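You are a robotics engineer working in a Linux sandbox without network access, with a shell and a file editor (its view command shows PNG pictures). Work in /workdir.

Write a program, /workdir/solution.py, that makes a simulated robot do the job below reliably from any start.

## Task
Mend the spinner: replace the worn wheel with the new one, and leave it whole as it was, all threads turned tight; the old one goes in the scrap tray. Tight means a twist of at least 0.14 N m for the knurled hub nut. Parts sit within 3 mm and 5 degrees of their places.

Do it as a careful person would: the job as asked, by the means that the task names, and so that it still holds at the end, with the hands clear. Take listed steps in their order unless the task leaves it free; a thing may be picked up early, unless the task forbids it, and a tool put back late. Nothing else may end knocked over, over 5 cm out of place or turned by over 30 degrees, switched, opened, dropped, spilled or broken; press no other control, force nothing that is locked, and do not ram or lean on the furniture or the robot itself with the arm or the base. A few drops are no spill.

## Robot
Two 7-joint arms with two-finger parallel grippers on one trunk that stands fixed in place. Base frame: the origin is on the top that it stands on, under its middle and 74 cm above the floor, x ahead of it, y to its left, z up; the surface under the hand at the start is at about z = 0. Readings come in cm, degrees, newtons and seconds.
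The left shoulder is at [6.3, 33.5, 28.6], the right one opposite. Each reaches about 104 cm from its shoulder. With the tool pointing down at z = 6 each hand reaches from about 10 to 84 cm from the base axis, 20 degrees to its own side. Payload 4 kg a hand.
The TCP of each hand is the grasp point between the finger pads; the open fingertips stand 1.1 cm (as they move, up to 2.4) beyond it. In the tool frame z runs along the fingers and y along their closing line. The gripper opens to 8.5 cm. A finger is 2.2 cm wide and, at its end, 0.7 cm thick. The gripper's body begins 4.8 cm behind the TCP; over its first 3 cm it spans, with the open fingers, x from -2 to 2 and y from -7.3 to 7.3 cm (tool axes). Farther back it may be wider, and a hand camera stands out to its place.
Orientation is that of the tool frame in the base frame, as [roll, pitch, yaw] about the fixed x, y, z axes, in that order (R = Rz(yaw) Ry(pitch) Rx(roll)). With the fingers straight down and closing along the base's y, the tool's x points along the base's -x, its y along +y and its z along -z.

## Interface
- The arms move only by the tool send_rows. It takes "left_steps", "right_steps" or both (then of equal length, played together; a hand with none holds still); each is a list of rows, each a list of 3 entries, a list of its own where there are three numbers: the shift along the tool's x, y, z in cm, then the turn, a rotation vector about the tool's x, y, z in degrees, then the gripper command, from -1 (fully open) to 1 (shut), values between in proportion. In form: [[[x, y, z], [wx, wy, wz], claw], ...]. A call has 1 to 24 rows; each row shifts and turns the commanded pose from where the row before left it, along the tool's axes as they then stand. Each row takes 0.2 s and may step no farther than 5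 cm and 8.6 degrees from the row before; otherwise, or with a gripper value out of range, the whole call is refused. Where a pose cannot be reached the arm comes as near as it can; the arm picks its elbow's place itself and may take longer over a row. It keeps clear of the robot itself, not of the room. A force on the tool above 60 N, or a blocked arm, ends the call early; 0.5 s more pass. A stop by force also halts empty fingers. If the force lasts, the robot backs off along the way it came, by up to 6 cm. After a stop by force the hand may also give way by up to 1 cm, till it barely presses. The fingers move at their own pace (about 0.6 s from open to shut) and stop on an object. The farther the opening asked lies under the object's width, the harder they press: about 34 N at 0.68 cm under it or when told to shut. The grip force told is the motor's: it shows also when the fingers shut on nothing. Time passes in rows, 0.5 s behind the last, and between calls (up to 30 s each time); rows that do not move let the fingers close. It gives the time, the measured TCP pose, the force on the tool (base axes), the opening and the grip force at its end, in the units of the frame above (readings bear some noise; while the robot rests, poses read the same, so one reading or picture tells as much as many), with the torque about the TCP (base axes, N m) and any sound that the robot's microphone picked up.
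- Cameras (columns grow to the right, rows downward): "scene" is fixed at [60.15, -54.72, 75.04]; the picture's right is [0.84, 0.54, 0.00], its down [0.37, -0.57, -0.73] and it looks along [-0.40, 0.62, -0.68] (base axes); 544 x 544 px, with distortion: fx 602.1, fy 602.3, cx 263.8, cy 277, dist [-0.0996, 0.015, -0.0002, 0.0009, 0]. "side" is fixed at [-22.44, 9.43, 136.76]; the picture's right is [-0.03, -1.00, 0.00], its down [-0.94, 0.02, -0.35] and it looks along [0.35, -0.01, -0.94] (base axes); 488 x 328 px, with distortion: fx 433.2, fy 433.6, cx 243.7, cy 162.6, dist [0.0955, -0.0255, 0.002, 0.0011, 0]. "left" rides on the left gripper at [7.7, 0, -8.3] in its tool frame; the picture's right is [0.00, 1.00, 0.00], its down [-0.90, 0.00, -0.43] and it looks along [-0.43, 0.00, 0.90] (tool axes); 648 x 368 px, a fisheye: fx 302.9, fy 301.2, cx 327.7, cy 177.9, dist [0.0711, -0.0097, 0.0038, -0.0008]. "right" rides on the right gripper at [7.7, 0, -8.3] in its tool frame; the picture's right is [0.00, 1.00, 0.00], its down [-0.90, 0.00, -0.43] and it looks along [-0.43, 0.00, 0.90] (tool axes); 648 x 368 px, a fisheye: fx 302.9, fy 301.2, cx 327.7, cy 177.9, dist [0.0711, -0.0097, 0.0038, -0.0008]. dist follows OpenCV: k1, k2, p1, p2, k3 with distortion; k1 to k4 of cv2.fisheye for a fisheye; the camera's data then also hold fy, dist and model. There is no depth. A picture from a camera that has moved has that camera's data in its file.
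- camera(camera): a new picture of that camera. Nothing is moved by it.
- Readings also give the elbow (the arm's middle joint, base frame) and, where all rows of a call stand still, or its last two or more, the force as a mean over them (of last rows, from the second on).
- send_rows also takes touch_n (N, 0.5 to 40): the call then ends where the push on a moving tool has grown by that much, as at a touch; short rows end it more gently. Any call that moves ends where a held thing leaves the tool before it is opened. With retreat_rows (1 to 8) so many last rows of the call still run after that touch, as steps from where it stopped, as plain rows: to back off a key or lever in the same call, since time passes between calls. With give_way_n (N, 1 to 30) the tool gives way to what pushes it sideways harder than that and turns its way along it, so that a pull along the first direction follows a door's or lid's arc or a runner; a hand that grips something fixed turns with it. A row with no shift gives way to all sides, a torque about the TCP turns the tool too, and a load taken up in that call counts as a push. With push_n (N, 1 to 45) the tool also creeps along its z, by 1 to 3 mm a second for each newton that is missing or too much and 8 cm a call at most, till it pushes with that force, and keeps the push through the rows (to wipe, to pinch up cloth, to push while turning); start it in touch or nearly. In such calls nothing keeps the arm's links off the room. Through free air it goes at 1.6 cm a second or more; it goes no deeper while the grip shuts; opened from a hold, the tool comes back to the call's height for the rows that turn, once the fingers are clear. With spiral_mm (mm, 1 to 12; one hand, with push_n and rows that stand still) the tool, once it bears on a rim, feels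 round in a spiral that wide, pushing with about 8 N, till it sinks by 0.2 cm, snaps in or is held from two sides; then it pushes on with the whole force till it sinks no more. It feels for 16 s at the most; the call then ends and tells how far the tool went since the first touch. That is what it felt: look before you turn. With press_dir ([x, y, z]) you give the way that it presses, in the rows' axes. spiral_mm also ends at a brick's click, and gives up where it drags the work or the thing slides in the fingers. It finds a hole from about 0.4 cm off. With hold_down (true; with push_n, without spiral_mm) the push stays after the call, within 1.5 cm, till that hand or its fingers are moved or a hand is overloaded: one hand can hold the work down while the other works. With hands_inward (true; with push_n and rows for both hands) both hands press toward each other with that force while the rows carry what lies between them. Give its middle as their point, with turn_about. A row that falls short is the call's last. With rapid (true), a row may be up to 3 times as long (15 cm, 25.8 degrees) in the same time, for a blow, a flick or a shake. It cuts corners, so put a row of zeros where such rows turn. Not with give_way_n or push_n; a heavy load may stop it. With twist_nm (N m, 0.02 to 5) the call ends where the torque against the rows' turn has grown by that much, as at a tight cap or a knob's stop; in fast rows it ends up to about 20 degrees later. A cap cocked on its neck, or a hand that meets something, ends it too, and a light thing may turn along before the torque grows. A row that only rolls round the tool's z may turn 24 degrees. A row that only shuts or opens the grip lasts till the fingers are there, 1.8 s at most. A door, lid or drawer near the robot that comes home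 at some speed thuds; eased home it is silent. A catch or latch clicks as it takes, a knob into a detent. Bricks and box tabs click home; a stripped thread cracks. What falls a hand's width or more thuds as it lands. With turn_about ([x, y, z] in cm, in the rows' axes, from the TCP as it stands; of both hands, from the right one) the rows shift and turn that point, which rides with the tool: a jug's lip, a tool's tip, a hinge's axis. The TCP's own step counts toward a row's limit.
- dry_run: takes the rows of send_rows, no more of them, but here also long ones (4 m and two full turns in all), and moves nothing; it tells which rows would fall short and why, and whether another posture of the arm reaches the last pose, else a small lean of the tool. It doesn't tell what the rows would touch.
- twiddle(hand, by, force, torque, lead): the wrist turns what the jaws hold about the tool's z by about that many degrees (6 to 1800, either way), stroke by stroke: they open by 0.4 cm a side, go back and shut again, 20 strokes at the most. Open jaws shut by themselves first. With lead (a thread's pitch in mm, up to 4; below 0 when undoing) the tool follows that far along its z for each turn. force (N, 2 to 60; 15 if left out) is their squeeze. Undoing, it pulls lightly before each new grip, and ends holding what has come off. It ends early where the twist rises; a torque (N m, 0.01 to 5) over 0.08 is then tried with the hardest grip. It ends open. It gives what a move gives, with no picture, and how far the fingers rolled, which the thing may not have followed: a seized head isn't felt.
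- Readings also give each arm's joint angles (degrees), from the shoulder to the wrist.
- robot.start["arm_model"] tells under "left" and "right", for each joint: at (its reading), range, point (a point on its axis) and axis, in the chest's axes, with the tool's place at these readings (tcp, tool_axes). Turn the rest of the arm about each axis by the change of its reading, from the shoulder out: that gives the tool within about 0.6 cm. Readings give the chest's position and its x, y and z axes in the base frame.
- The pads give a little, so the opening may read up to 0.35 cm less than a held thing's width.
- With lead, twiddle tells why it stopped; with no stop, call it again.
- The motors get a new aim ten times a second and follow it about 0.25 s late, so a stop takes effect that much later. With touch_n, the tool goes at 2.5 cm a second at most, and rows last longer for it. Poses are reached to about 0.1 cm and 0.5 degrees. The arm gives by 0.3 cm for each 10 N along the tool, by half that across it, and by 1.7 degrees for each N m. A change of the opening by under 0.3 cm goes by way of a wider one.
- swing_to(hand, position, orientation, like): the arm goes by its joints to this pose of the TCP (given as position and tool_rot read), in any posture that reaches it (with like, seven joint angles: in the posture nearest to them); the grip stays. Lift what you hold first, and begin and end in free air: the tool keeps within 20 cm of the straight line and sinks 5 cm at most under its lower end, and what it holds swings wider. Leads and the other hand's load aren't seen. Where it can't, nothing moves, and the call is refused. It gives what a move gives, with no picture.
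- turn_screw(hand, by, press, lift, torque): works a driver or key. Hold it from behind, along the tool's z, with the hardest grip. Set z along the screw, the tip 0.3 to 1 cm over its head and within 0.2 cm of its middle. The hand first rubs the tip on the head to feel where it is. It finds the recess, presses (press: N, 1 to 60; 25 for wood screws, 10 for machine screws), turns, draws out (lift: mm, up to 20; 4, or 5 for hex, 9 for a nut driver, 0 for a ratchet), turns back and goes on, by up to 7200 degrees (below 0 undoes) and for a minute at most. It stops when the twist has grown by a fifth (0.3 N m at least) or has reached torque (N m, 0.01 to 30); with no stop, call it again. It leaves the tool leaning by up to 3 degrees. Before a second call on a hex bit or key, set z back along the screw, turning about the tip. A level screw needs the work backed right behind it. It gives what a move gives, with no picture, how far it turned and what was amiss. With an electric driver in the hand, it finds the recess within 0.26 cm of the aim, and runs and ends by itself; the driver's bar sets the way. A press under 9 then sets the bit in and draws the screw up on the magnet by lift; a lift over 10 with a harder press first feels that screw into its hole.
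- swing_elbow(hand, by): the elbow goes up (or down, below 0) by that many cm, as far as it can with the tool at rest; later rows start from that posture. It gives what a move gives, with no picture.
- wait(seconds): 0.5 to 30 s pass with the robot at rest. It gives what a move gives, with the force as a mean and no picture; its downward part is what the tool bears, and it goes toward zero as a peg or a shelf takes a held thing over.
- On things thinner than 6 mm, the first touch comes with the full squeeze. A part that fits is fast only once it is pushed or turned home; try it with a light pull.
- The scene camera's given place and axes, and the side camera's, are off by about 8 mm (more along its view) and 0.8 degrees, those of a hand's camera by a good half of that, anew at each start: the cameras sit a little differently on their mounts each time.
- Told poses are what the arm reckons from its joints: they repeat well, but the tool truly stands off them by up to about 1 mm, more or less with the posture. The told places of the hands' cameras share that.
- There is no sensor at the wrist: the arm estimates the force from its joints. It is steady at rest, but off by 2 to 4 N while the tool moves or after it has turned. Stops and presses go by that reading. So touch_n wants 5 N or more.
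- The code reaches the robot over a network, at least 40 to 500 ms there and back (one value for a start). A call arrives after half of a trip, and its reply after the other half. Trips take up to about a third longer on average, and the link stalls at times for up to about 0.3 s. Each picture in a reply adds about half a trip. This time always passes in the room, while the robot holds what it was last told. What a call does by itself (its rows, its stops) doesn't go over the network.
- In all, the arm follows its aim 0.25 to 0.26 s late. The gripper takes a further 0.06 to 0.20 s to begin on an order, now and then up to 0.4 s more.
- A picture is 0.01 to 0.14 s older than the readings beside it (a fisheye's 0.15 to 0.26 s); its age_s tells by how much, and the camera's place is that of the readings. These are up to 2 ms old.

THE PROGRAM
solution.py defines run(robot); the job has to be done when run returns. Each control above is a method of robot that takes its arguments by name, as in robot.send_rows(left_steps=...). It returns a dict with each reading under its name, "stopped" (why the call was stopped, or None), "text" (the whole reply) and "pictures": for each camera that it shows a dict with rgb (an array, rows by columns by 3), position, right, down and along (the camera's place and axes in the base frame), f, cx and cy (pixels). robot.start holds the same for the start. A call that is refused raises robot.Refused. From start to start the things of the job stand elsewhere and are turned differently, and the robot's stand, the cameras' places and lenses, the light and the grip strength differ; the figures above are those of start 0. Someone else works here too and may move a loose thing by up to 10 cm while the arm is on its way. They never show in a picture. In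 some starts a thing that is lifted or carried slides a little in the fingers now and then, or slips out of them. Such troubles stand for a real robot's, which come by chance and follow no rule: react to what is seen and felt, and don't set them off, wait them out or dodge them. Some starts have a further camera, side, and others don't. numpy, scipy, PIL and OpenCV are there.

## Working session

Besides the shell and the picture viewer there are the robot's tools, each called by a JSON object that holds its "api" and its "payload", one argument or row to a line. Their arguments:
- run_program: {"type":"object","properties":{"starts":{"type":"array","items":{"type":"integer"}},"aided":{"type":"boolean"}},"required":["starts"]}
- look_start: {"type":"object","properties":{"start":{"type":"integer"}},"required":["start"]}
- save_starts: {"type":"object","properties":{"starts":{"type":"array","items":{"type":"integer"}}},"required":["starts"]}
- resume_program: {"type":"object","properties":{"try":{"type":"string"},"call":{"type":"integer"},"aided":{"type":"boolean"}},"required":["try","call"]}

Start 0 reads:
t: 0.0
left_position: [54.05, 38.86, 27.99]
left_tool_rot: [-180.0, 0.0, -180.0]
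left_force: [0.0, 0.0, 0.0]
left_ft_torque: [0.0, 0.0, 0.0]
left_gripper_width: 8.53
left_gripper_force: 0.1
left_joint angles: [30.8, 36.8, 68.7, 80.6, -34.1, 85.2, -143.5]
left_elbow: [28.58, 20.7, 61.89]
right_position: [45.6, -6.04, 36.21]
right_tool_rot: [179.9, 0.1, -180.0]
right_force: [0.0, 0.0, 0.0]
right_ft_torque: [0.0, 0.0, 0.0]
right_gripper_width: 8.53
right_gripper_force: 0.0
right_joint angles: [10.9, 28.0, -41.5, 66.3, 18.1, 91.8, 131.7]
right_elbow: [25.19, -30.01, 65.9]
chest position: [0.02, 0.0, 28.59]
chest axes: [[1.0, 0.0004, 0.0], [-0.0004, 1.0, 0.0], [0.0, 0.0, 1.0]]
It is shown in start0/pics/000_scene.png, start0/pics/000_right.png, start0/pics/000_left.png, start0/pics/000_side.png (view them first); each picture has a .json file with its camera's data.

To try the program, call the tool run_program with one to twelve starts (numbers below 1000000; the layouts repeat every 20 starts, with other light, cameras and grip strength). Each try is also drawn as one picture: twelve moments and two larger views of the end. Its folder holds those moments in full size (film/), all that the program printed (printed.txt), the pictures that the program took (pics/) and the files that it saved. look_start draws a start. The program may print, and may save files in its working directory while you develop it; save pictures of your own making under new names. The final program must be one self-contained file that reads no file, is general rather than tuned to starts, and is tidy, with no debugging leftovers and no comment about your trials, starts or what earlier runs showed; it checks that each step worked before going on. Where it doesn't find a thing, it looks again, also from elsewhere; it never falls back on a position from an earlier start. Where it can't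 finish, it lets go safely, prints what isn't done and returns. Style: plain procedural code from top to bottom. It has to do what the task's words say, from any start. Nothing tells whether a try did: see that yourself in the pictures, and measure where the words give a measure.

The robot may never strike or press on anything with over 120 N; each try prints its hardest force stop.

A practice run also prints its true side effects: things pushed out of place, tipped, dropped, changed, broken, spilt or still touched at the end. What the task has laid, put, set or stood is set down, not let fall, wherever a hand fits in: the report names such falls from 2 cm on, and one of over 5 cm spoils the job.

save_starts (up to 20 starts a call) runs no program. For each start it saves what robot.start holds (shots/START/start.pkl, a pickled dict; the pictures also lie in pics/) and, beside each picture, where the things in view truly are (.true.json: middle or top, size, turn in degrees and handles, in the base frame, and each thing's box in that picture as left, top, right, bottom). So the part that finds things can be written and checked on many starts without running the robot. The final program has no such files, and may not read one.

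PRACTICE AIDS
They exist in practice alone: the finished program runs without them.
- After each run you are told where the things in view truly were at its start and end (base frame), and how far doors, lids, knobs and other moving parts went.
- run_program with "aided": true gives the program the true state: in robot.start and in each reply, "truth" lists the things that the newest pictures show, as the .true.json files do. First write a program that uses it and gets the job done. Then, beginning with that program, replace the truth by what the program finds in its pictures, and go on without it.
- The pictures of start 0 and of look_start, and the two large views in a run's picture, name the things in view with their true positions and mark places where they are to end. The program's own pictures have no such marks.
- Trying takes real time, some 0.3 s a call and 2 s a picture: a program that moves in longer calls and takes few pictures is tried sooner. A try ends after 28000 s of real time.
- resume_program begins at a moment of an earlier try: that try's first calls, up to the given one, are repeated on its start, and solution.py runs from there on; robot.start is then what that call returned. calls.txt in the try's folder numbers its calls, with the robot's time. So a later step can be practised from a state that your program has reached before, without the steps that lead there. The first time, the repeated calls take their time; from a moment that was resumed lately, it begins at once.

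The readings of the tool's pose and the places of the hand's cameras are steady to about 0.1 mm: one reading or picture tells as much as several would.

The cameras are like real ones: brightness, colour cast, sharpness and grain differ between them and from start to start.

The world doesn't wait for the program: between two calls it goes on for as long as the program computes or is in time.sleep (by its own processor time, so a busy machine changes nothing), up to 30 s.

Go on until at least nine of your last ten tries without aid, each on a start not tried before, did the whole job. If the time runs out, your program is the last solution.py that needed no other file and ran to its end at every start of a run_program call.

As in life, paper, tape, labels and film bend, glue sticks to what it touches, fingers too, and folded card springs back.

```bash
cd /workdir; ls -laR . | head -50; for f in start0/pics/*.json; do echo $f; cat $f; echo; done; nproc; free -g; python3 -V
```

```text
.:
total 16
drwxr-xr-x  4 agent agent 4096 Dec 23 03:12 .
drwxr-xr-x 22 root  root  4096 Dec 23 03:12 ..
drwxr-xr-x  2 agent agent 4096 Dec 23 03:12 pics
drwxr-xr-x  3 agent agent 4096 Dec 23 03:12 start0

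./pics:
total 8
drwxr-xr-x 2 agent agent 4096 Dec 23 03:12 .
drwxr-xr-x 4 agent agent 4096 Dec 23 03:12 ..

./start0:
total 12
drwxr-xr-x 3 agent agent 4096 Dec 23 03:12 .
drwxr-xr-x 4 agent agent 4096 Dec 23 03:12 ..
drwxr-xr-x 2 agent agent 4096 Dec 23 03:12 pics

./start0/pics:
total 1324
drwxr-xr-x 2 agent agent   4096 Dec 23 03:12 .
drwxr-xr-x 3 agent agent   4096 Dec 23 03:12 ..
-rw-r--r-- 1 agent agent    270 Jan  1  1970 000_left.json
-rw-r--r-- 1 agent agent 341388 Jan  1  1970 000_left.png
-rw-r--r-- 1 agent agent    269 Jan  1  1970 000_right.json
-rw-r--r-- 1 agent agent 361520 Jan  1  1970 000_right.png
-rw-r--r-- 1 agent agent    270 Jan  1  1970 000_scene.json
-rw-r--r-- 1 agent agent 403137 Jan  1  1970 000_scene.png
-rw-r--r-- 1 agent agent    272 Jan  1  1970 000_side.json
-rw-r--r-- 1 agent agent 214334 Jan  1  1970 000_side.png
start0/pics/000_left.json
{"position": [46.33, 38.89, 36.21], "right": [0.0008, 1.0, -0.0005], "down": [0.9026, -0.0005, 0.4304], "along": [0.4304, -0.0008, -0.9026], "f": 302.9, "cx": 327.7, "cy": 177.9, "fy": 301.2, "dist": [0.0711, -0.0097, 0.0038, -0.0008], "model": "fisheye", "age_s": 0.26}
start0/pics/000_right.json
{"position": [37.91, -6.02, 44.51], "right": [0.0012, 1.0, 0.0016], "down": [0.9025, -0.0017, 0.4308], "along": [0.4308, 0.0008, -0.9025], "f": 302.9, "cx": 327.7, "cy": 177.9, "fy": 301.2, "dist": [0.0711, -0.0097, 0.0038, -0.0008], "model": "fisheye", "age_s": 0.188}
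start0/pics/000_scene.json
{"position": [60.15, -54.72, 75.04], "right": [0.8404, 0.542, 0.0], "down": [0.3686, -0.5714, -0.7332], "along": [-0.3974, 0.6162, -0.68], "f": 602.1, "cx": 263.8, "cy": 277.0, "fy": 602.3, "dist": [-0.0996, 0.015, -0.0002, 0.0009, 0], "model": "radial", "age_s": 0.049}
start0/pics/000_side.json
{"position": [-22.44, 9.43, 136.76], "right": [-0.0253, -0.9997, 0.0], "down": [-0.9357, 0.0236, -0.3521], "along": [0.352, -0.0089, -0.936], "f": 433.2, "cx": 243.7, "cy": 162.6, "fy": 433.6, "dist": [0.0955, -0.0255, 0.002, 0.0011, 0], "model": "radial", "age_s": 0.052}
2
               total        used        free      shared  buff/cache   available
Mem:               3           0           3           0           0           3
Swap:              0           0           0
Python 3.13.15
```

View /workdir/start0/pics/000_scene.png

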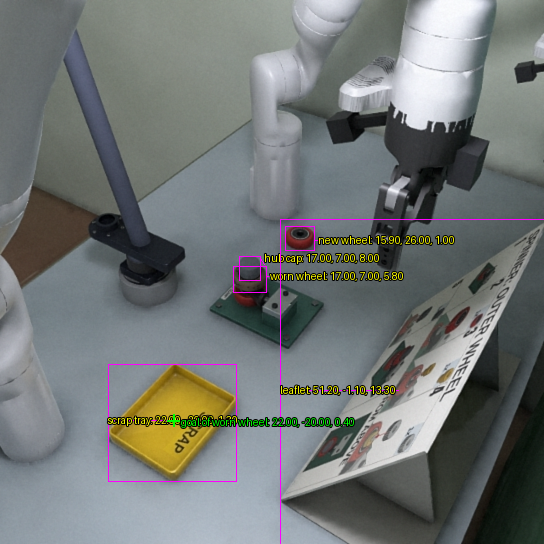

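View /workdir/start0/pics/000_right.png

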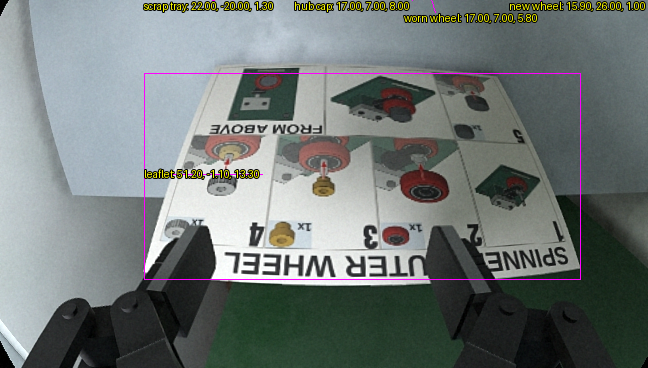

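View /workdir/start0/pics/000_left.png

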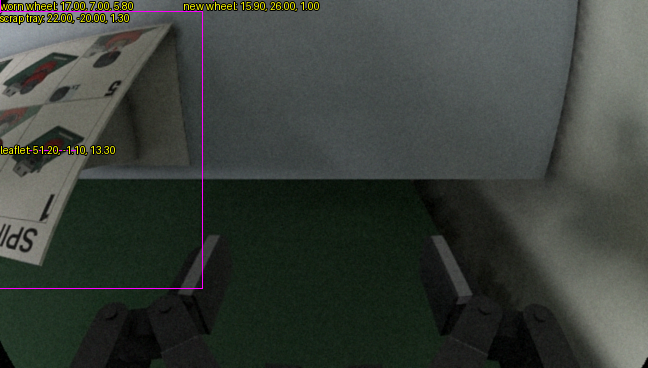

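View /workdir/start0/pics/000_side.png

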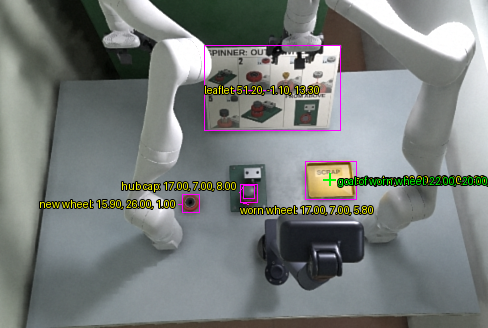

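{"api": "save_starts", "payload": {
  "starts": [0,1,2,3,4,5,6,7,8,9,10,11,12,13,14,15,16,17,18,19]
}}

```text
shots/0: start.pkl, pics/000_scene.true.json, pics/000_right.true.json, pics/000_left.true.json, pics/000_side.true.json
shots/1: start.pkl, pics/000_scene.true.json, pics/000_right.true.json, pics/000_left.true.json, pics/000_side.true.json
shots/2: start.pkl, pics/000_scene.true.json, pics/000_right.true.json, pics/000_left.true.json, pics/000_side.true.json
shots/3: start.pkl, pics/000_scene.true.json, pics/000_right.true.json, pics/000_left.true.json, pics/000_side.true.json
shots/4: start.pkl, pics/000_scene.true.json, pics/000_right.true.json, pics/000_left.true.json, pics/000_side.true.json
shots/5: start.pkl, pics/000_scene.true.json, pics/000_right.true.json, pics/000_left.true.json, pics/000_side.true.json
shots/6: start.pkl, pics/000_scene.true.json, pics/000_right.true.json, pics/000_left.true.json, pics/000_side.true.json
shots/7: start.pkl, pics/000_scene.true.json, pics/000_right.true.json, pics/000_left.true.json, pics/000_side.true.json
shots/8: start.pkl, pics/000_scene.true.json, pics/000_right.true.json, pics/000_left.true.json, pics/000_side.true.json
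shots/9: start.pkl, pics/000_scene.true.json, pics/000_right.true.json, pics/000_left.true.json, pics/000_side.true.json
shots/10: start.pkl, pics/000_scene.true.json, pics/000_right.true.json, pics/000_left.true.json, pics/000_side.true.json
shots/11: start.pkl, pics/000_scene.true.json, pics/000_right.true.json, pics/000_left.true.json, pics/000_side.true.json
shots/12: start.pkl, pics/000_scene.true.json, pics/000_right.true.json, pics/000_left.true.json, pics/000_side.true.json
shots/13: start.pkl, pics/000_scene.true.json, pics/000_right.true.json, pics/000_left.true.json, pics/000_side.true.json
shots/14: start.pkl, pics/000_scene.true.json, pics/000_right.true.json, pics/000_left.true.json, pics/000_side.true.json
shots/15: start.pkl, pics/000_scene.true.json, pics/000_right.true.json, pics/000_left.true.json, pics/000_side.true.json
shots/16: start.pkl, pics/000_scene.true.json, pics/000_right.true.json, pics/000_left.true.json, pics/000_side.true.json
shots/17: start.pkl, pics/000_scene.true.json, pics/000_right.true.json, pics/000_left.true.json, pics/000_side.true.json
shots/18: start.pkl, pics/000_scene.true.json, pics/000_right.true.json, pics/000_left.true.json, pics/000_side.true.json
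shots/19: start.pkl, pics/000_scene.true.json, pics/000_right.true.json, pics/000_left.true.json, pics/000_side.true.json
```

```bash
cd /workdir; ls -R shots/0 shots/1; for f in shots/0/pics/*.true.json; do echo $f; cat $f; echo; done; python3 -c "
import pickle
d=pickle.load(open('shots/0/start.pkl','rb'))
for k,v in d.items():
    if k=='pictures':
        for c,p in v.items(): print(c,{a:(b if a!='rgb' else b.shape) for a,b in p.items()})
    else: print(k,v)
"; python3 -c "import cv2,scipy,numpy;print(cv2.__version__,scipy.__version__,numpy.__version__)"; pip list 2>/dev/null
```

```text
shots/0:
pics
start.pkl

shots/0/pics:
000_left.json
000_left.png
000_left.true.json
000_right.json
000_right.png
000_right.true.json
000_scene.json
000_scene.png
000_scene.true.json
000_side.json
000_side.png
000_side.true.json

shots/1:
pics
start.pkl

shots/1/pics:
000_left.json
000_left.png
000_left.true.json
000_right.json
000_right.png
000_right.true.json
000_scene.json
000_scene.png
000_scene.true.json
000_side.json
000_side.png
000_side.true.json
shots/0/pics/000_left.true.json
{"time_s": 0.0, "things": [{"name": "new wheel", "centre": [15.9, 26.0, 1.0], "size": [5.6, 5.6, 2.0], "yaw": 94.0, "tilt": 0, "foot_top_z": [0.0, 2.0], "box": [183, -186, 244, -153]}, {"name": "hub cap", "centre": [17.0, 7.0, 8.0], "size": [3.6, 3.6, 2.2], "yaw": -90.0, "tilt": 0, "foot_top_z": [6.9, 9.1]}, {"name": "worn wheel", "centre": [17.0, 7.0, 5.8], "size": [5.6, 5.6, 2.0], "yaw": -90.0, "tilt": 0, "foot_top_z": [4.8, 6.8], "box": [51, -136, 75, -120]}, {"name": "scrap tray", "top": [22.0, -20.0, 0.4], "size": [13.8, 10.8], "yaw": -90.0}, {"name": "leaflet", "centre": [51.2, -1.1, 13.3], "size": [42.0, 19.3, 26.5], "yaw": -91.0, "tilt": 0, "foot_top_z": [0.0, 26.5], "box": [-40, 11, 202, 288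]}, {"name": "scrap tray", "centre": [22.0, -20.0, 1.3], "size": [15.0, 12.0, 2.5], "yaw": -90.0, "tilt": 0, "foot_top_z": [0.0, 2.5], "box": [-11, -54, 12, -17]}]}
shots/0/pics/000_right.true.json
{"time_s": 0.0, "things": [{"name": "new wheel", "centre": [15.9, 26.0, 1.0], "size": [5.6, 5.6, 2.0], "yaw": 94.0, "tilt": 0, "foot_top_z": [0.0, 2.0], "box": [512, -110, 569, -55]}, {"name": "hub cap", "centre": [17.0, 7.0, 8.0], "size": [3.6, 3.6, 2.2], "yaw": -90.0, "tilt": 0, "foot_top_z": [6.9, 9.1], "box": [416, -146, 464, -104]}, {"name": "worn wheel", "centre": [17.0, 7.0, 5.8], "size": [5.6, 5.6, 2.0], "yaw": -90.0, "tilt": 0, "foot_top_z": [4.8, 6.8], "box": [404, -143, 466, -90]}, {"name": "scrap tray", "top": [22.0, -20.0, 0.4], "size": [13.8, 10.8], "yaw": -90.0}, {"name": "leaflet", "centre": [51.2, -1.1, 13.3], "size": [42.0, 19.3, 26.5], "yaw": -91.0, "tilt": 0, "foot_top_z": [0.0, 26.5], "box": [144, 73, 580, 279]}, {"name": "scrap tray", "centre": [22.0, -20.0, 1.3], "size": [15.0, 12.0, 2.5], "yaw": -90.0, "tilt": 0, "foot_top_z": [0.0, 2.5], "box": [144, -119, 285, -13]}]}
shots/0/pics/000_scene.true.json
{"time_s": 0.0, "things": [{"name": "new wheel", "centre": [15.9, 26.0, 1.0], "size": [5.6, 5.6, 2.0], "yaw": 94.0, "tilt": 0, "foot_top_z": [0.0, 2.0], "box": [285, 226, 314, 250]}, {"name": "hub cap", "centre": [17.0, 7.0, 8.0], "size": [3.6, 3.6, 2.2], "yaw": -90.0, "tilt": 0, "foot_top_z": [6.9, 9.1], "box": [239, 256, 260, 280]}, {"name": "worn wheel", "centre": [17.0, 7.0, 5.8], "size": [5.6, 5.6, 2.0], "yaw": -90.0, "tilt": 0, "foot_top_z": [4.8, 6.8], "box": [233, 266, 266, 292]}, {"name": "scrap tray", "top": [22.0, -20.0, 0.4], "size": [13.8, 10.8], "yaw": -90.0}, {"name": "leaflet", "centre": [51.2, -1.1, 13.3], "size": [42.0, 19.3, 26.5], "yaw":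 -91.0, "tilt": 0, "foot_top_z": [0.0, 26.5], "box": [280, 219, 548, 565]}, {"name": "scrap tray", "centre": [22.0, -20.0, 1.3], "size": [15.0, 12.0, 2.5], "yaw": -90.0, "tilt": 0, "foot_top_z": [0.0, 2.5], "box": [108, 364, 236, 481]}]}
shots/0/pics/000_side.true.json
{"time_s": 0.0, "things": [{"name": "new wheel", "centre": [15.9, 26.0, 1.0], "size": [5.6, 5.6, 2.0], "yaw": 94.0, "tilt": 0, "foot_top_z": [0.0, 2.0], "box": [182, 194, 199, 212]}, {"name": "hub cap", "centre": [17.0, 7.0, 8.0], "size": [3.6, 3.6, 2.2], "yaw": -90.0, "tilt": 0, "foot_top_z": [6.9, 9.1], "box": [243, 185, 254, 198]}, {"name": "worn wheel", "centre": [17.0, 7.0, 5.8], "size": [5.6, 5.6, 2.0], "yaw": -90.0, "tilt": 0, "foot_top_z": [4.8, 6.8], "box": [240, 184, 257, 202]}, {"name": "scrap tray", "top": [22.0, -20.0, 0.4], "size": [13.8, 10.8], "yaw": -90.0}, {"name": "leaflet", "centre": [51.2, -1.1, 13.3], "size": [42.0, 19.3, 26.5], "yaw": -91.0, "tilt": 0, "foot_top_z": [0.0, 26.5], "box": [204, 45, 340, 130]}, {"name": "scrap tray", "centre": [22.0, -20.0, 1.3], "size": [15.0, 12.0, 2.5], "yaw": -90.0, "tilt": 0, "foot_top_z": [0.0, 2.5], "box": [305, 161, 356, 199]}]}
stopped None
text t: 0.0
left_position: [54.05, 38.86, 27.99]
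left_tool_rot: [-180.0, 0.0, -180.0]
left_force: [0.0, 0.0, 0.0]
left_ft_torque: [0.0, 0.0, 0.0]
left_gripper_width: 8.53
left_gripper_force: 0.1
left_joint angles: [30.8, 36.8, 68.7, 80.6, -34.1, 85.2, -143.5]
left_elbow: [28.58, 20.7, 61.89]
right_position: [45.6, -6.04, 36.21]
right_tool_rot: [179.9, 0.1, -180.0]
right_force: [0.0, 0.0, 0.0]
right_ft_torque: [0.0, 0.0, 0.0]
right_gripper_width: 8.53
right_gripper_force: 0.0
right_joint angles: [10.9, 28.0, -41.5, 66.3, 18.1, 91.8, 131.7]
right_elbow: [25.19, -30.01, 65.9]
chest position: [0.02, 0.0, 28.59]
chest axes: [[1.0, 0.0004, 0.0], [-0.0004, 1.0, 0.0], [0.0, 0.0, 1.0]]
t 0.0
left_position [54.05, 38.86, 27.99]
left_tool_rot [-180.0, 0.0, -180.0]
left_force [0.0, 0.0, 0.0]
left_ft_torque [0.0, 0.0, 0.0]
left_gripper_width 8.53
left_gripper_force 0.1
left_joint angles [30.8, 36.8, 68.7, 80.6, -34.1, 85.2, -143.5]
left_elbow [28.58, 20.7, 61.89]
right_position [45.6, -6.04, 36.21]
right_tool_rot [179.9, 0.1, -180.0]
right_force [0.0, 0.0, 0.0]
right_ft_torque [0.0, 0.0, 0.0]
right_gripper_width 8.53
right_gripper_force 0.0
right_joint angles [10.9, 28.0, -41.5, 66.3, 18.1, 91.8, 131.7]
right_elbow [25.19, -30.01, 65.9]
chest position [0.02, 0.0, 28.59]
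chest axes [[1.0, 0.0004, 0.0], [-0.0004, 1.0, 0.0], [0.0, 0.0, 1.0]]
scene {'position': array([ 60.15, -54.72,  75.04]), 'right': array([0.8404, 0.542 , 0.    ]), 'down': array([ 0.3686, -0.5714, -0.7332]), 'along': array([-0.3974,  0.6162, -0.68  ]), 'f': 602.1, 'cx': 263.8, 'cy': 277.0, 'fy': 602.3, 'dist': array([-0.0996,  0.015 , -0.0002,  0.0009,  0.    ]), 'model': 'radial', 'age_s': 0.049, 'rgb': (544, 544, 3)}
right {'position': array([37.91, -6.02, 44.51]), 'right': array([0.0012, 1.    , 0.0016]), 'down': array([ 0.9025, -0.0017,  0.4308]), 'along': array([ 4.308e-01,  8.000e-04, -9.025e-01]), 'f': 302.9, 'cx': 327.7, 'cy': 177.9, 'fy': 301.2, 'dist': array([ 0.0711, -0.0097,  0.0038, -0.0008]), 'model': 'fisheye', 'age_s': 0.188, 'rgb': (368, 648, 3)}
left {'position': array([46.33, 38.89, 36.21]), 'right': array([ 8.e-04,  1.e+00, -5.e-04]), 'down': array([ 9.026e-01, -5.000e-04,  4.304e-01]), 'along': array([ 4.304e-01, -8.000e-04, -9.026e-01]), 'f': 302.9, 'cx': 327.7, 'cy': 177.9, 'fy': 301.2, 'dist': array([ 0.0711, -0.0097,  0.0038, -0.0008]), 'model': 'fisheye', 'age_s': 0.26, 'rgb': (368, 648, 3)}
side {'position': array([-22.44,   9.43, 136.76]), 'right': array([-0.0253, -0.9997,  0.    ]), 'down': array([-0.9357,  0.0236, -0.3521]), 'along': array([ 0.352 , -0.0089, -0.936 ]), 'f': 433.2, 'cx': 243.7, 'cy': 162.6, 'fy': 433.6, 'dist': array([ 0.0955, -0.0255,  0.002 ,  0.0011,  0.    ]), 'model': 'radial', 'age_s': 0.052, 'rgb': (328, 488, 3)}
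arm_model {'left': {'at': [30.77, 36.84, 68.75, 80.57, -34.15, 85.21, -143.45], 'range': [[-175.0, 175.0], [-126.0, 126.0], [-175.0, 175.0], [2.0, 145.0], [-175.0, 175.0], [-117.0, 117.0], [-175.0, 175.0]], 'point': [[6.0, 33.0, -12.83], [6.27, 33.46, 0.0], [17.44, 27.56, 16.84], [28.57, 20.66, 33.32], [45.54, 32.59, 31.23], [54.04, 38.86, 30.35], [54.06, 38.84, 13.6]], 'axis': [[0.0, 0.0, -1.0], [0.5116, 0.8592, 0.0], [0.5151, -0.3067, 0.8004], [-0.4555, 0.6931, 0.5588], [0.8006, 0.5933, -0.0833], [-0.5955, 0.8034, -0.0007], [0.0006, -0.0005, -1.0]], 'slides': [False, False, False, False, False, False, False], 'tcp': [54.06, 38.83, -0.6], 'tool_axes': [[-1.0, 0.0, -0.0006], [0.0, 1.0, -0.0005], [0.0006, -0.0005, -1.0]]}, 'right': {'at': [10.95, 28.0, -41.5, 66.28, 18.12, 91.81, 131.66], 'range': [[-175.0, 175.0], [-126.0, 126.0], [-175.0, 175.0], [2.0, 145.0], [-175.0, 175.0], [-117.0, 117.0], [-175.0, 175.0]], 'point': [[6.0, -33.0, -12.83], [6.1, -33.53, 0.0], [15.92, -32.28, 18.58], [25.16, -30.0, 37.35], [38.55, -14.05, 38.25], [45.58, -6.13, 38.6], [45.58, -6.1, 21.85]], 'axis': [[0.0, 0.0, 1.0], [-0.1899, 0.9818, 0.0], [-0.4609, -0.0891, -0.883], [-0.7167, 0.6242, 0.311], [-0.6646, -0.7465, -0.0332], [-0.7469, 0.665, 0.0002], [-0.001, -0.0014, 1.0]], 'slides': [False, False, False, False, False, False, False], 'tcp': [45.6, -6.08, 7.65], 'tool_axes': [[-1.0, 0.0004, -0.001], [0.0004, 1.0, 0.0014], [0.001, 0.0014, -1.0]]}}
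4.12.0 1.16.1 2.3.5
```

```bash
cd /workdir; cat > /tmp/ov.py <<'E'
import pickle,json,numpy as np,cv2
from PIL import Image
ims=[];sides=[]
for s in range(20):
    d=pickle.load(open(f'shots/{s}/start.pkl','rb'))
    t=json.load(open(f'shots/{s}/pics/000_scene.true.json'))['things']
    print(s,list(d['pictures']),d['left_position'],d['left_tool_rot'],d['right_position'],d['right_tool_rot'],d['chest position'],d['chest axes'][0],d['pictures']['scene']['position'],d['pictures']['scene']['rgb'].shape,d['pictures']['left']['rgb'].shape,d['pictures']['left']['f'],d['pictures']['left']['model'])
    for x in t: print('    ',x['name'],x.get('centre',x.get('top')),x['size'],x['yaw'],x.get('tilt'))
    ims.append(cv2.resize(d['pictures']['scene']['rgb'],(500,500)))
for k in range(2):
    a=ims[k*10:k*10+10]+[ims[0]*0]*2
    Image.fromarray(np.vstack([np.hstack(a[i*4:i*4+4]) for i in range(3)])).save(f'pics/ov{k}.png')
E
python3 /tmp/ov.py
```

```text
0 ['scene', 'right', 'left', 'side'] [54.05, 38.86, 27.99] [-180.0, 0.0, -180.0] [45.6, -6.04, 36.21] [179.9, 0.1, -180.0] [0.02, 0.0, 28.59] [1.0, 0.0004, 0.0] [ 60.15 -54.72  75.04] (544, 544, 3) (368, 648, 3) 302.9 fisheye
     new wheel [15.9, 26.0, 1.0] [5.6, 5.6, 2.0] 94.0 0
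     hub cap [17.0, 7.0, 8.0] [3.6, 3.6, 2.2] -90.0 0
     worn wheel [17.0, 7.0, 5.8] [5.6, 5.6, 2.0] -90.0 0
     scrap tray [22.0, -20.0, 0.4] [13.8, 10.8] -90.0 None
     leaflet [51.2, -1.1, 13.3] [42.0, 19.3, 26.5] -91.0 0
     scrap tray [22.0, -20.0, 1.3] [15.0, 12.0, 2.5] -90.0 0
1 ['scene', 'right', 'left', 'side'] [45.62, 5.87, 36.99] [-180.0, 0.0, -180.0] [38.21, -25.6, 35.61] [180.0, 0.1, -180.0] [-0.01, 0.0, 28.58] [1.0, 0.0, 0.0] [-15.26  26.7   87.6 ] (544, 544, 3) (368, 648, 3) 302.9 fisheye
     new wheel [10.3, 12.6, 1.0] [5.6, 5.6, 2.0] 4.0 0
     hub cap [22.0, -3.0, 8.0] [3.6, 3.6, 2.2] -90.0 0
     worn wheel [22.0, -3.0, 5.8] [5.6, 5.6, 2.0] -90.0 0
     scrap tray [27.0, -30.0, 0.4] [13.8, 10.8] -90.0 None
     leaflet [55.0, -2.7, 13.3] [42.0, 19.3, 26.5] -86.0 0
     scrap tray [27.0, -30.0, 1.3] [15.0, 12.0, 2.5] -90.0 0
2 ['scene', 'right', 'left', 'side'] [47.0, 46.42, 31.35] [180.0, 0.0, -180.0] [37.5, 2.24, 29.21] [-180.0, 0.0, 180.0] [0.02, 0.01, 28.57] [1.0, 0.0, 0.0] [ 47.87 -53.94  71.45] (544, 544, 3) (368, 648, 3) 302.9 fisheye
     new wheel [22.1, 25.8, 1.0] [5.6, 5.6, 2.0] -63.0 0
     hub cap [22.0, 12.0, 8.0] [3.6, 3.6, 2.2] -90.0 0
     worn wheel [22.0, 12.0, 5.8] [5.6, 5.6, 2.0] -90.0 0
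     scrap tray [27.0, -15.0, 0.4] [13.8, 10.8] -90.0 None
     leaflet [55.4, 19.5, 13.3] [42.0, 19.3, 26.5] -86.0 0
     scrap tray [27.0, -15.0, 1.3] [15.0, 12.0, 2.5] -90.0 0
3 ['scene', 'right', 'left', 'side'] [33.14, 17.86, 37.98] [-179.9, -0.1, -179.7] [36.06, -10.61, 37.92] [180.0, 0.0, 180.0] [0.01, 0.0, 28.58] [1.0, 0.0004, 0.0] [-57.12 -67.2   77.28] (544, 544, 3) (368, 648, 3) 302.9 fisheye
     new wheel [28.5, 22.3, 1.0] [5.6, 5.6, 2.0] -83.0 0
     hub cap [22.0, 2.0, 8.0] [3.6, 3.6, 2.2] -90.0 0
     worn wheel [22.0, 2.0, 5.8] [5.6, 5.6, 2.0] -90.0 0
     scrap tray [27.0, -25.0, 0.4] [13.8, 10.8] -90.0 None
     leaflet [49.4, -3.2, 13.3] [42.0, 19.3, 26.5] -105.0 0
     scrap tray [27.0, -25.0, 1.3] [15.0, 12.0, 2.5] -90.0 0
4 ['scene', 'right', 'left', 'side'] [51.49, 35.73, 28.18] [180.0, 0.0, -180.0] [36.77, -7.96, 33.67] [-179.9, 0.1, -179.8] [0.01, -0.01, 28.58] [1.0, 0.0004, 0.0] [ 62.73 -49.27  74.66] (544, 544, 3) (368, 648, 3) 302.9 fisheye
     new wheel [29.6, 29.5, 1.0] [5.6, 5.6, 2.0] -128.0 0
     hub cap [27.0, 7.0, 8.0] [3.6, 3.6, 2.2] -90.0 0
     worn wheel [27.0, 7.0, 5.8] [5.6, 5.6, 2.0] -90.0 0
     scrap tray [32.0, -20.0, 0.4] [13.8, 10.8] -90.0 None
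     leaflet [56.0, 18.5, 13.3] [42.0, 19.3, 26.5] -84.0 0
     scrap tray [32.0, -20.0, 1.3] [15.0, 12.0, 2.5] -90.0 0
5 ['scene', 'right', 'left', 'side'] [38.61, 24.93, 34.48] [-179.9, 0.0, -179.9] [37.25, -5.52, 30.62] [-179.9, 0.2, -180.0] [0.01, -0.0, 28.58] [1.0, 0.0, 0.0] [-24.34 -39.43  80.26] (544, 544, 3) (368, 648, 3) 302.9 fisheye
     new wheel [15.0, 12.4, 1.0] [5.6, 5.6, 2.0] -134.0 0
     hub cap [27.0, 12.0, 8.0] [3.6, 3.6, 2.2] -90.0 0
     worn wheel [27.0, 12.0, 5.8] [5.6, 5.6, 2.0] -90.0 0
     scrap tray [32.0, -15.0, 0.4] [13.8, 10.8] -90.0 None
     leaflet [54.2, 21.1, 13.3] [42.0, 19.3, 26.5] -93.0 0
     scrap tray [32.0, -15.0, 1.3] [15.0, 12.0, 2.5] -90.0 0
6 ['scene', 'right', 'left', 'side'] [33.65, 16.83, 37.57] [180.0, 0.0, 180.0] [41.31, -20.16, 35.73] [180.0, 0.0, 180.0] [-0.01, 0.01, 28.58] [1.0, 0.0004, 0.0] [-19.    35.49  77.74] (544, 544, 3) (368, 648, 3) 302.9 fisheye
     new wheel [24.0, 22.1, 1.0] [5.6, 5.6, 2.0] -63.0 0
     hub cap [22.0, 2.0, 8.0] [3.6, 3.6, 2.2] -90.0 0
     worn wheel [22.0, 2.0, 5.8] [5.6, 5.6, 2.0] -90.0 0
     scrap tray [27.0, -25.0, 0.4] [13.8, 10.8] -90.0 None
     leaflet [55.6, -9.6, 13.3] [42.0, 19.3, 26.5] -88.0 0
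     scrap tray [27.0, -25.0, 1.3] [15.0, 12.0, 2.5] -90.0 0
7 ['scene', 'right', 'left', 'side'] [33.86, 16.39, 36.32] [-180.0, 0.0, -179.9] [36.78, -8.0, 32.75] [180.0, 0.0, 180.0] [0.0, -0.0, 28.58] [1.0, 0.0004, 0.0] [-19.24 -22.87  83.11] (544, 544, 3) (368, 648, 3) 302.9 fisheye
     new wheel [26.6, -0.6, 1.0] [5.6, 5.6, 2.0] -144.0 0
     hub cap [27.0, 12.0, 8.0] [3.6, 3.6, 2.2] -90.0 0
     worn wheel [27.0, 12.0, 5.8] [5.6, 5.6, 2.0] -90.0 0
     scrap tray [32.0, -15.0, 0.4] [13.8, 10.8] -90.0 None
     scrap tray [32.0, -15.0, 1.3] [15.0, 12.0, 2.5] -90.0 0
     leaflet [53.9, 12.3, 13.3] [42.0, 19.3, 26.5] -103.0 0
8 ['scene', 'right', 'left', 'side'] [45.27, -7.97, 35.85] [-180.0, 0.0, -179.9] [44.45, -48.79, 32.18] [180.0, 0.0, 180.0] [-0.01, 0.0, 28.58] [1.0, 0.0, 0.0] [-22.18  45.46  70.61] (544, 544, 3) (368, 648, 3) 302.9 fisheye
     new wheel [16.8, -14.9, 1.0] [5.6, 5.6, 2.0] 62.0 0
     hub cap [17.0, -3.0, 8.0] [3.6, 3.6, 2.2] -90.0 0
     worn wheel [17.0, -3.0, 5.8] [5.6, 5.6, 2.0] -90.0 0
     scrap tray [22.0, -30.0, 0.4] [13.8, 10.8] -90.0 None
     leaflet [46.0, 4.0, 13.3] [42.0, 19.3, 26.5] -96.0 0
     scrap tray [22.0, -30.0, 1.3] [15.0, 12.0, 2.5] -90.0 0
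9 ['scene', 'right', 'left', 'side'] [47.9, 40.46, 32.36] [180.0, 0.0, -180.0] [45.32, -7.81, 34.71] [180.0, 0.1, -179.9] [-0.01, -0.01, 28.58] [1.0, 0.0, 0.0] [-8.85  1.05 80.07] (544, 544, 3) (368, 648, 3) 302.9 fisheye
     new wheel [11.1, 21.4, 1.0] [5.6, 5.6, 2.0] 59.0 0
     hub cap [17.0, 7.0, 8.0] [3.6, 3.6, 2.2] -90.0 0
     worn wheel [17.0, 7.0, 5.8] [5.6, 5.6, 2.0] -90.0 0
     scrap tray [22.0, -20.0, 0.4] [13.8, 10.8] -90.0 None
     leaflet [45.3, 18.9, 13.3] [42.0, 19.3, 26.5] -79.0 0
     scrap tray [22.0, -20.0, 1.3] [15.0, 12.0, 2.5] -90.0 0
10 ['scene', 'right', 'left', 'side'] [42.38, 34.03, 28.77] [180.0, 0.0, -180.0] [44.89, -9.97, 30.9] [180.0, 0.0, 180.0] [0.01, -0.01, 28.57] [1.0, 0.0, 0.0] [ 45.5  -57.36  71.3 ] (544, 544, 3) (368, 648, 3) 302.9 fisheye
     new wheel [31.4, 28.3, 1.0] [5.6, 5.6, 2.0] -15.0 0
     hub cap [27.0, 7.0, 8.0] [3.6, 3.6, 2.2] -90.0 0
     worn wheel [27.0, 7.0, 5.8] [5.6, 5.6, 2.0] -90.0 0
     scrap tray [32.0, -20.0, 0.4] [13.8, 10.8] -90.0 None
     leaflet [54.3, 14.0, 13.3] [42.0, 19.3, 26.5] -87.0 0
     scrap tray [32.0, -20.0, 1.3] [15.0, 12.0, 2.5] -90.0 0
11 ['scene', 'right', 'left', 'side'] [41.85, 19.08, 35.18] [180.0, 0.0, 180.0] [42.72, -16.94, 30.71] [-180.0, 0.0, -179.9] [-0.01, 0.01, 28.56] [1.0, 0.0004, 0.0] [-28.41 -61.49  61.05] (544, 544, 3) (368, 648, 3) 302.9 fisheye
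     new wheel [15.7, 16.6, 1.0] [5.6, 5.6, 2.0] -105.0 0
     hub cap [17.0, 2.0, 8.0] [3.6, 3.6, 2.2] -90.0 0
     worn wheel [17.0, 2.0, 5.8] [5.6, 5.6, 2.0] -90.0 0
     scrap tray [22.0, -25.0, 0.4] [13.8, 10.8] -90.0 None
     leaflet [41.7, 4.3, 13.3] [42.0, 19.3, 26.5] -89.0 0
     scrap tray [22.0, -25.0, 1.3] [15.0, 12.0, 2.5] -90.0 0
12 ['scene', 'right', 'left', 'side'] [47.61, 26.18, 27.55] [-179.9, 0.1, -179.9] [41.77, -19.17, 35.85] [179.9, 0.1, -179.9] [-0.0, 0.0, 28.58] [1.0, 0.0004, 0.0] [ 79.9  -36.67  69.52] (544, 544, 3) (368, 648, 3) 302.9 fisheye
     new wheel [24.7, 22.8, 1.0] [5.6, 5.6, 2.0] -77.0 0
     hub cap [22.0, 2.0, 8.0] [3.6, 3.6, 2.2] -90.0 0
     worn wheel [22.0, 2.0, 5.8] [5.6, 5.6, 2.0] -90.0 0
     scrap tray [27.0, -25.0, 0.4] [13.8, 10.8] -90.0 None
     leaflet [49.0, -10.6, 13.3] [42.0, 19.3, 26.5] -93.0 0
     scrap tray [27.0, -25.0, 1.3] [15.0, 12.0, 2.5] -90.0 0
13 ['scene', 'right', 'left', 'side'] [54.1, 38.77, 30.12] [-180.0, 0.1, -180.0] [36.71, -8.37, 37.09] [-180.0, 0.0, 180.0] [0.01, 0.01, 28.56] [1.0, 0.0, 0.0] [ 68.06 -47.01  77.07] (544, 544, 3) (368, 648, 3) 302.9 fisheye
     new wheel [20.2, 19.1, 1.0] [5.6, 5.6, 2.0] -129.0 0
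     hub cap [27.0, 7.0, 8.0] [3.6, 3.6, 2.2] -90.0 0
     worn wheel [27.0, 7.0, 5.8] [5.6, 5.6, 2.0] -90.0 0
     scrap tray [32.0, -20.0, 0.4] [13.8, 10.8] -90.0 None
     leaflet [51.8, 8.8, 13.3] [42.0, 19.3, 26.5] -86.0 0
     scrap tray [32.0, -20.0, 1.3] [15.0, 12.0, 2.5] -90.0 0
14 ['scene', 'right', 'left', 'side'] [41.98, 18.78, 30.99] [-180.0, 0.0, -179.9] [41.53, -19.74, 35.12] [180.0, 0.1, -179.9] [-0.0, -0.0, 28.59] [1.0, 0.0004, 0.0] [-26.06 -34.38  85.72] (544, 544, 3) (368, 648, 3) 302.9 fisheye
     new wheel [13.3, 23.9, 1.0] [5.6, 5.6, 2.0] 47.0 0
     hub cap [22.0, 2.0, 8.0] [3.6, 3.6, 2.2] -90.0 0
     worn wheel [22.0, 2.0, 5.8] [5.6, 5.6, 2.0] -90.0 0
     scrap tray [27.0, -25.0, 0.4] [13.8, 10.8] -90.0 None
     leaflet [48.5, 7.6, 13.3] [42.0, 19.3, 26.5] -98.0 0
     scrap tray [27.0, -25.0, 1.3] [15.0, 12.0, 2.5] -90.0 0
15 ['scene', 'right', 'left', 'side'] [48.0, 25.48, 34.99] [180.0, 0.0, -180.0] [43.36, -15.19, 32.67] [-180.0, 0.1, -180.0] [-0.01, 0.0, 28.57] [1.0, 0.0, 0.0] [-34.79 -83.65  86.  ] (544, 544, 3) (368, 648, 3) 302.9 fisheye
     new wheel [18.4, 16.8, 1.0] [5.6, 5.6, 2.0] 38.0 0
     hub cap [27.0, 7.0, 8.0] [3.6, 3.6, 2.2] -90.0 0
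     worn wheel [27.0, 7.0, 5.8] [5.6, 5.6, 2.0] -90.0 0
     scrap tray [32.0, -20.0, 0.4] [13.8, 10.8] -90.0 None
     leaflet [57.9, 3.6, 13.3] [42.0, 19.3, 26.5] -90.0 0
     scrap tray [32.0, -20.0, 1.3] [15.0, 12.0, 2.5] -90.0 0
16 ['scene', 'right', 'left', 'side'] [41.74, 19.29, 35.77] [180.0, 0.1, 180.0] [43.8, -14.08, 27.54] [-180.0, 0.0, -180.0] [-0.02, 0.01, 28.58] [1.0, 0.0, 0.0] [-23.18  45.18  79.5 ] (544, 544, 3) (368, 648, 3) 302.9 fisheye
     new wheel [3.4, 12.9, 1.0] [5.6, 5.6, 2.0] -20.0 0
     hub cap [27.0, 7.0, 8.0] [3.6, 3.6, 2.2] -90.0 0
     worn wheel [27.0, 7.0, 5.8] [5.6, 5.6, 2.0] -90.0 0
     scrap tray [32.0, -20.0, 0.4] [13.8, 10.8] -90.0 None
     leaflet [57.0, -4.2, 13.3] [42.0, 19.3, 26.5] -86.0 0
     scrap tray [32.0, -20.0, 1.3] [15.0, 12.0, 2.5] -90.0 0
17 ['scene', 'right', 'left', 'side'] [41.25, 20.28, 37.99] [-180.0, 0.0, -180.0] [43.2, -15.69, 31.22] [180.0, 0.0, 180.0] [-0.01, -0.0, 28.58] [1.0, 0.0, 0.0] [ 42.1  -63.08  73.44] (544, 544, 3) (368, 648, 3) 302.9 fisheye
     new wheel [26.0, 14.7, 1.0] [5.6, 5.6, 2.0] -32.0 0
     hub cap [27.0, 2.0, 8.0] [3.6, 3.6, 2.2] -90.0 0
     worn wheel [27.0, 2.0, 5.8] [5.6, 5.6, 2.0] -90.0 0
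     scrap tray [32.0, -25.0, 0.4] [13.8, 10.8] -90.0 None
     scrap tray [32.0, -25.0, 1.3] [15.0, 12.0, 2.5] -90.0 0
     leaflet [57.3, 14.4, 13.3] [42.0, 19.3, 26.5] -80.0 0
18 ['scene', 'right', 'left', 'side'] [46.3, 47.84, 35.01] [180.0, 0.0, 180.0] [37.52, 2.86, 31.45] [-180.0, 0.0, 180.0] [0.0, -0.0, 28.59] [1.0, 0.0, 0.0] [-12.65 -33.71  82.9 ] (544, 544, 3) (368, 648, 3) 302.9 fisheye
     new wheel [20.6, 32.2, 1.0] [5.6, 5.6, 2.0] -35.0 0
     hub cap [27.0, 17.0, 8.0] [3.6, 3.6, 2.2] -90.0 0
     worn wheel [27.0, 17.0, 5.8] [5.6, 5.6, 2.0] -90.0 0
     scrap tray [32.0, -10.0, 0.4] [13.8, 10.8] -90.0 None
     scrap tray [32.0, -10.0, 1.3] [15.0, 12.0, 2.5] -90.0 0
     leaflet [58.3, 24.8, 13.3] [42.0, 19.3, 26.5] -91.0 0
19 ['scene', 'right', 'left', 'side'] [42.38, 17.84, 34.7] [-179.9, -0.1, -179.9] [44.19, -12.74, 28.03] [-180.0, 0.0, 180.0] [0.01, -0.01, 28.58] [1.0, 0.0004, 0.0] [-19.71 -57.87 113.75] (544, 544, 3) (368, 648, 3) 302.9 fisheye
     new wheel [32.2, 23.3, 1.0] [5.6, 5.6, 2.0] 136.0 0
     hub cap [22.0, 2.0, 8.0] [3.6, 3.6, 2.2] -90.0 0
     worn wheel [22.0, 2.0, 5.8] [5.6, 5.6, 2.0] -90.0 0
     scrap tray [27.0, -25.0, 0.4] [13.8, 10.8] -90.0 None
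     leaflet [49.9, 7.8, 13.3] [42.0, 19.3, 26.5] -89.0 0
     scrap tray [27.0, -25.0, 1.3] [15.0, 12.0, 2.5] -90.0 0
```

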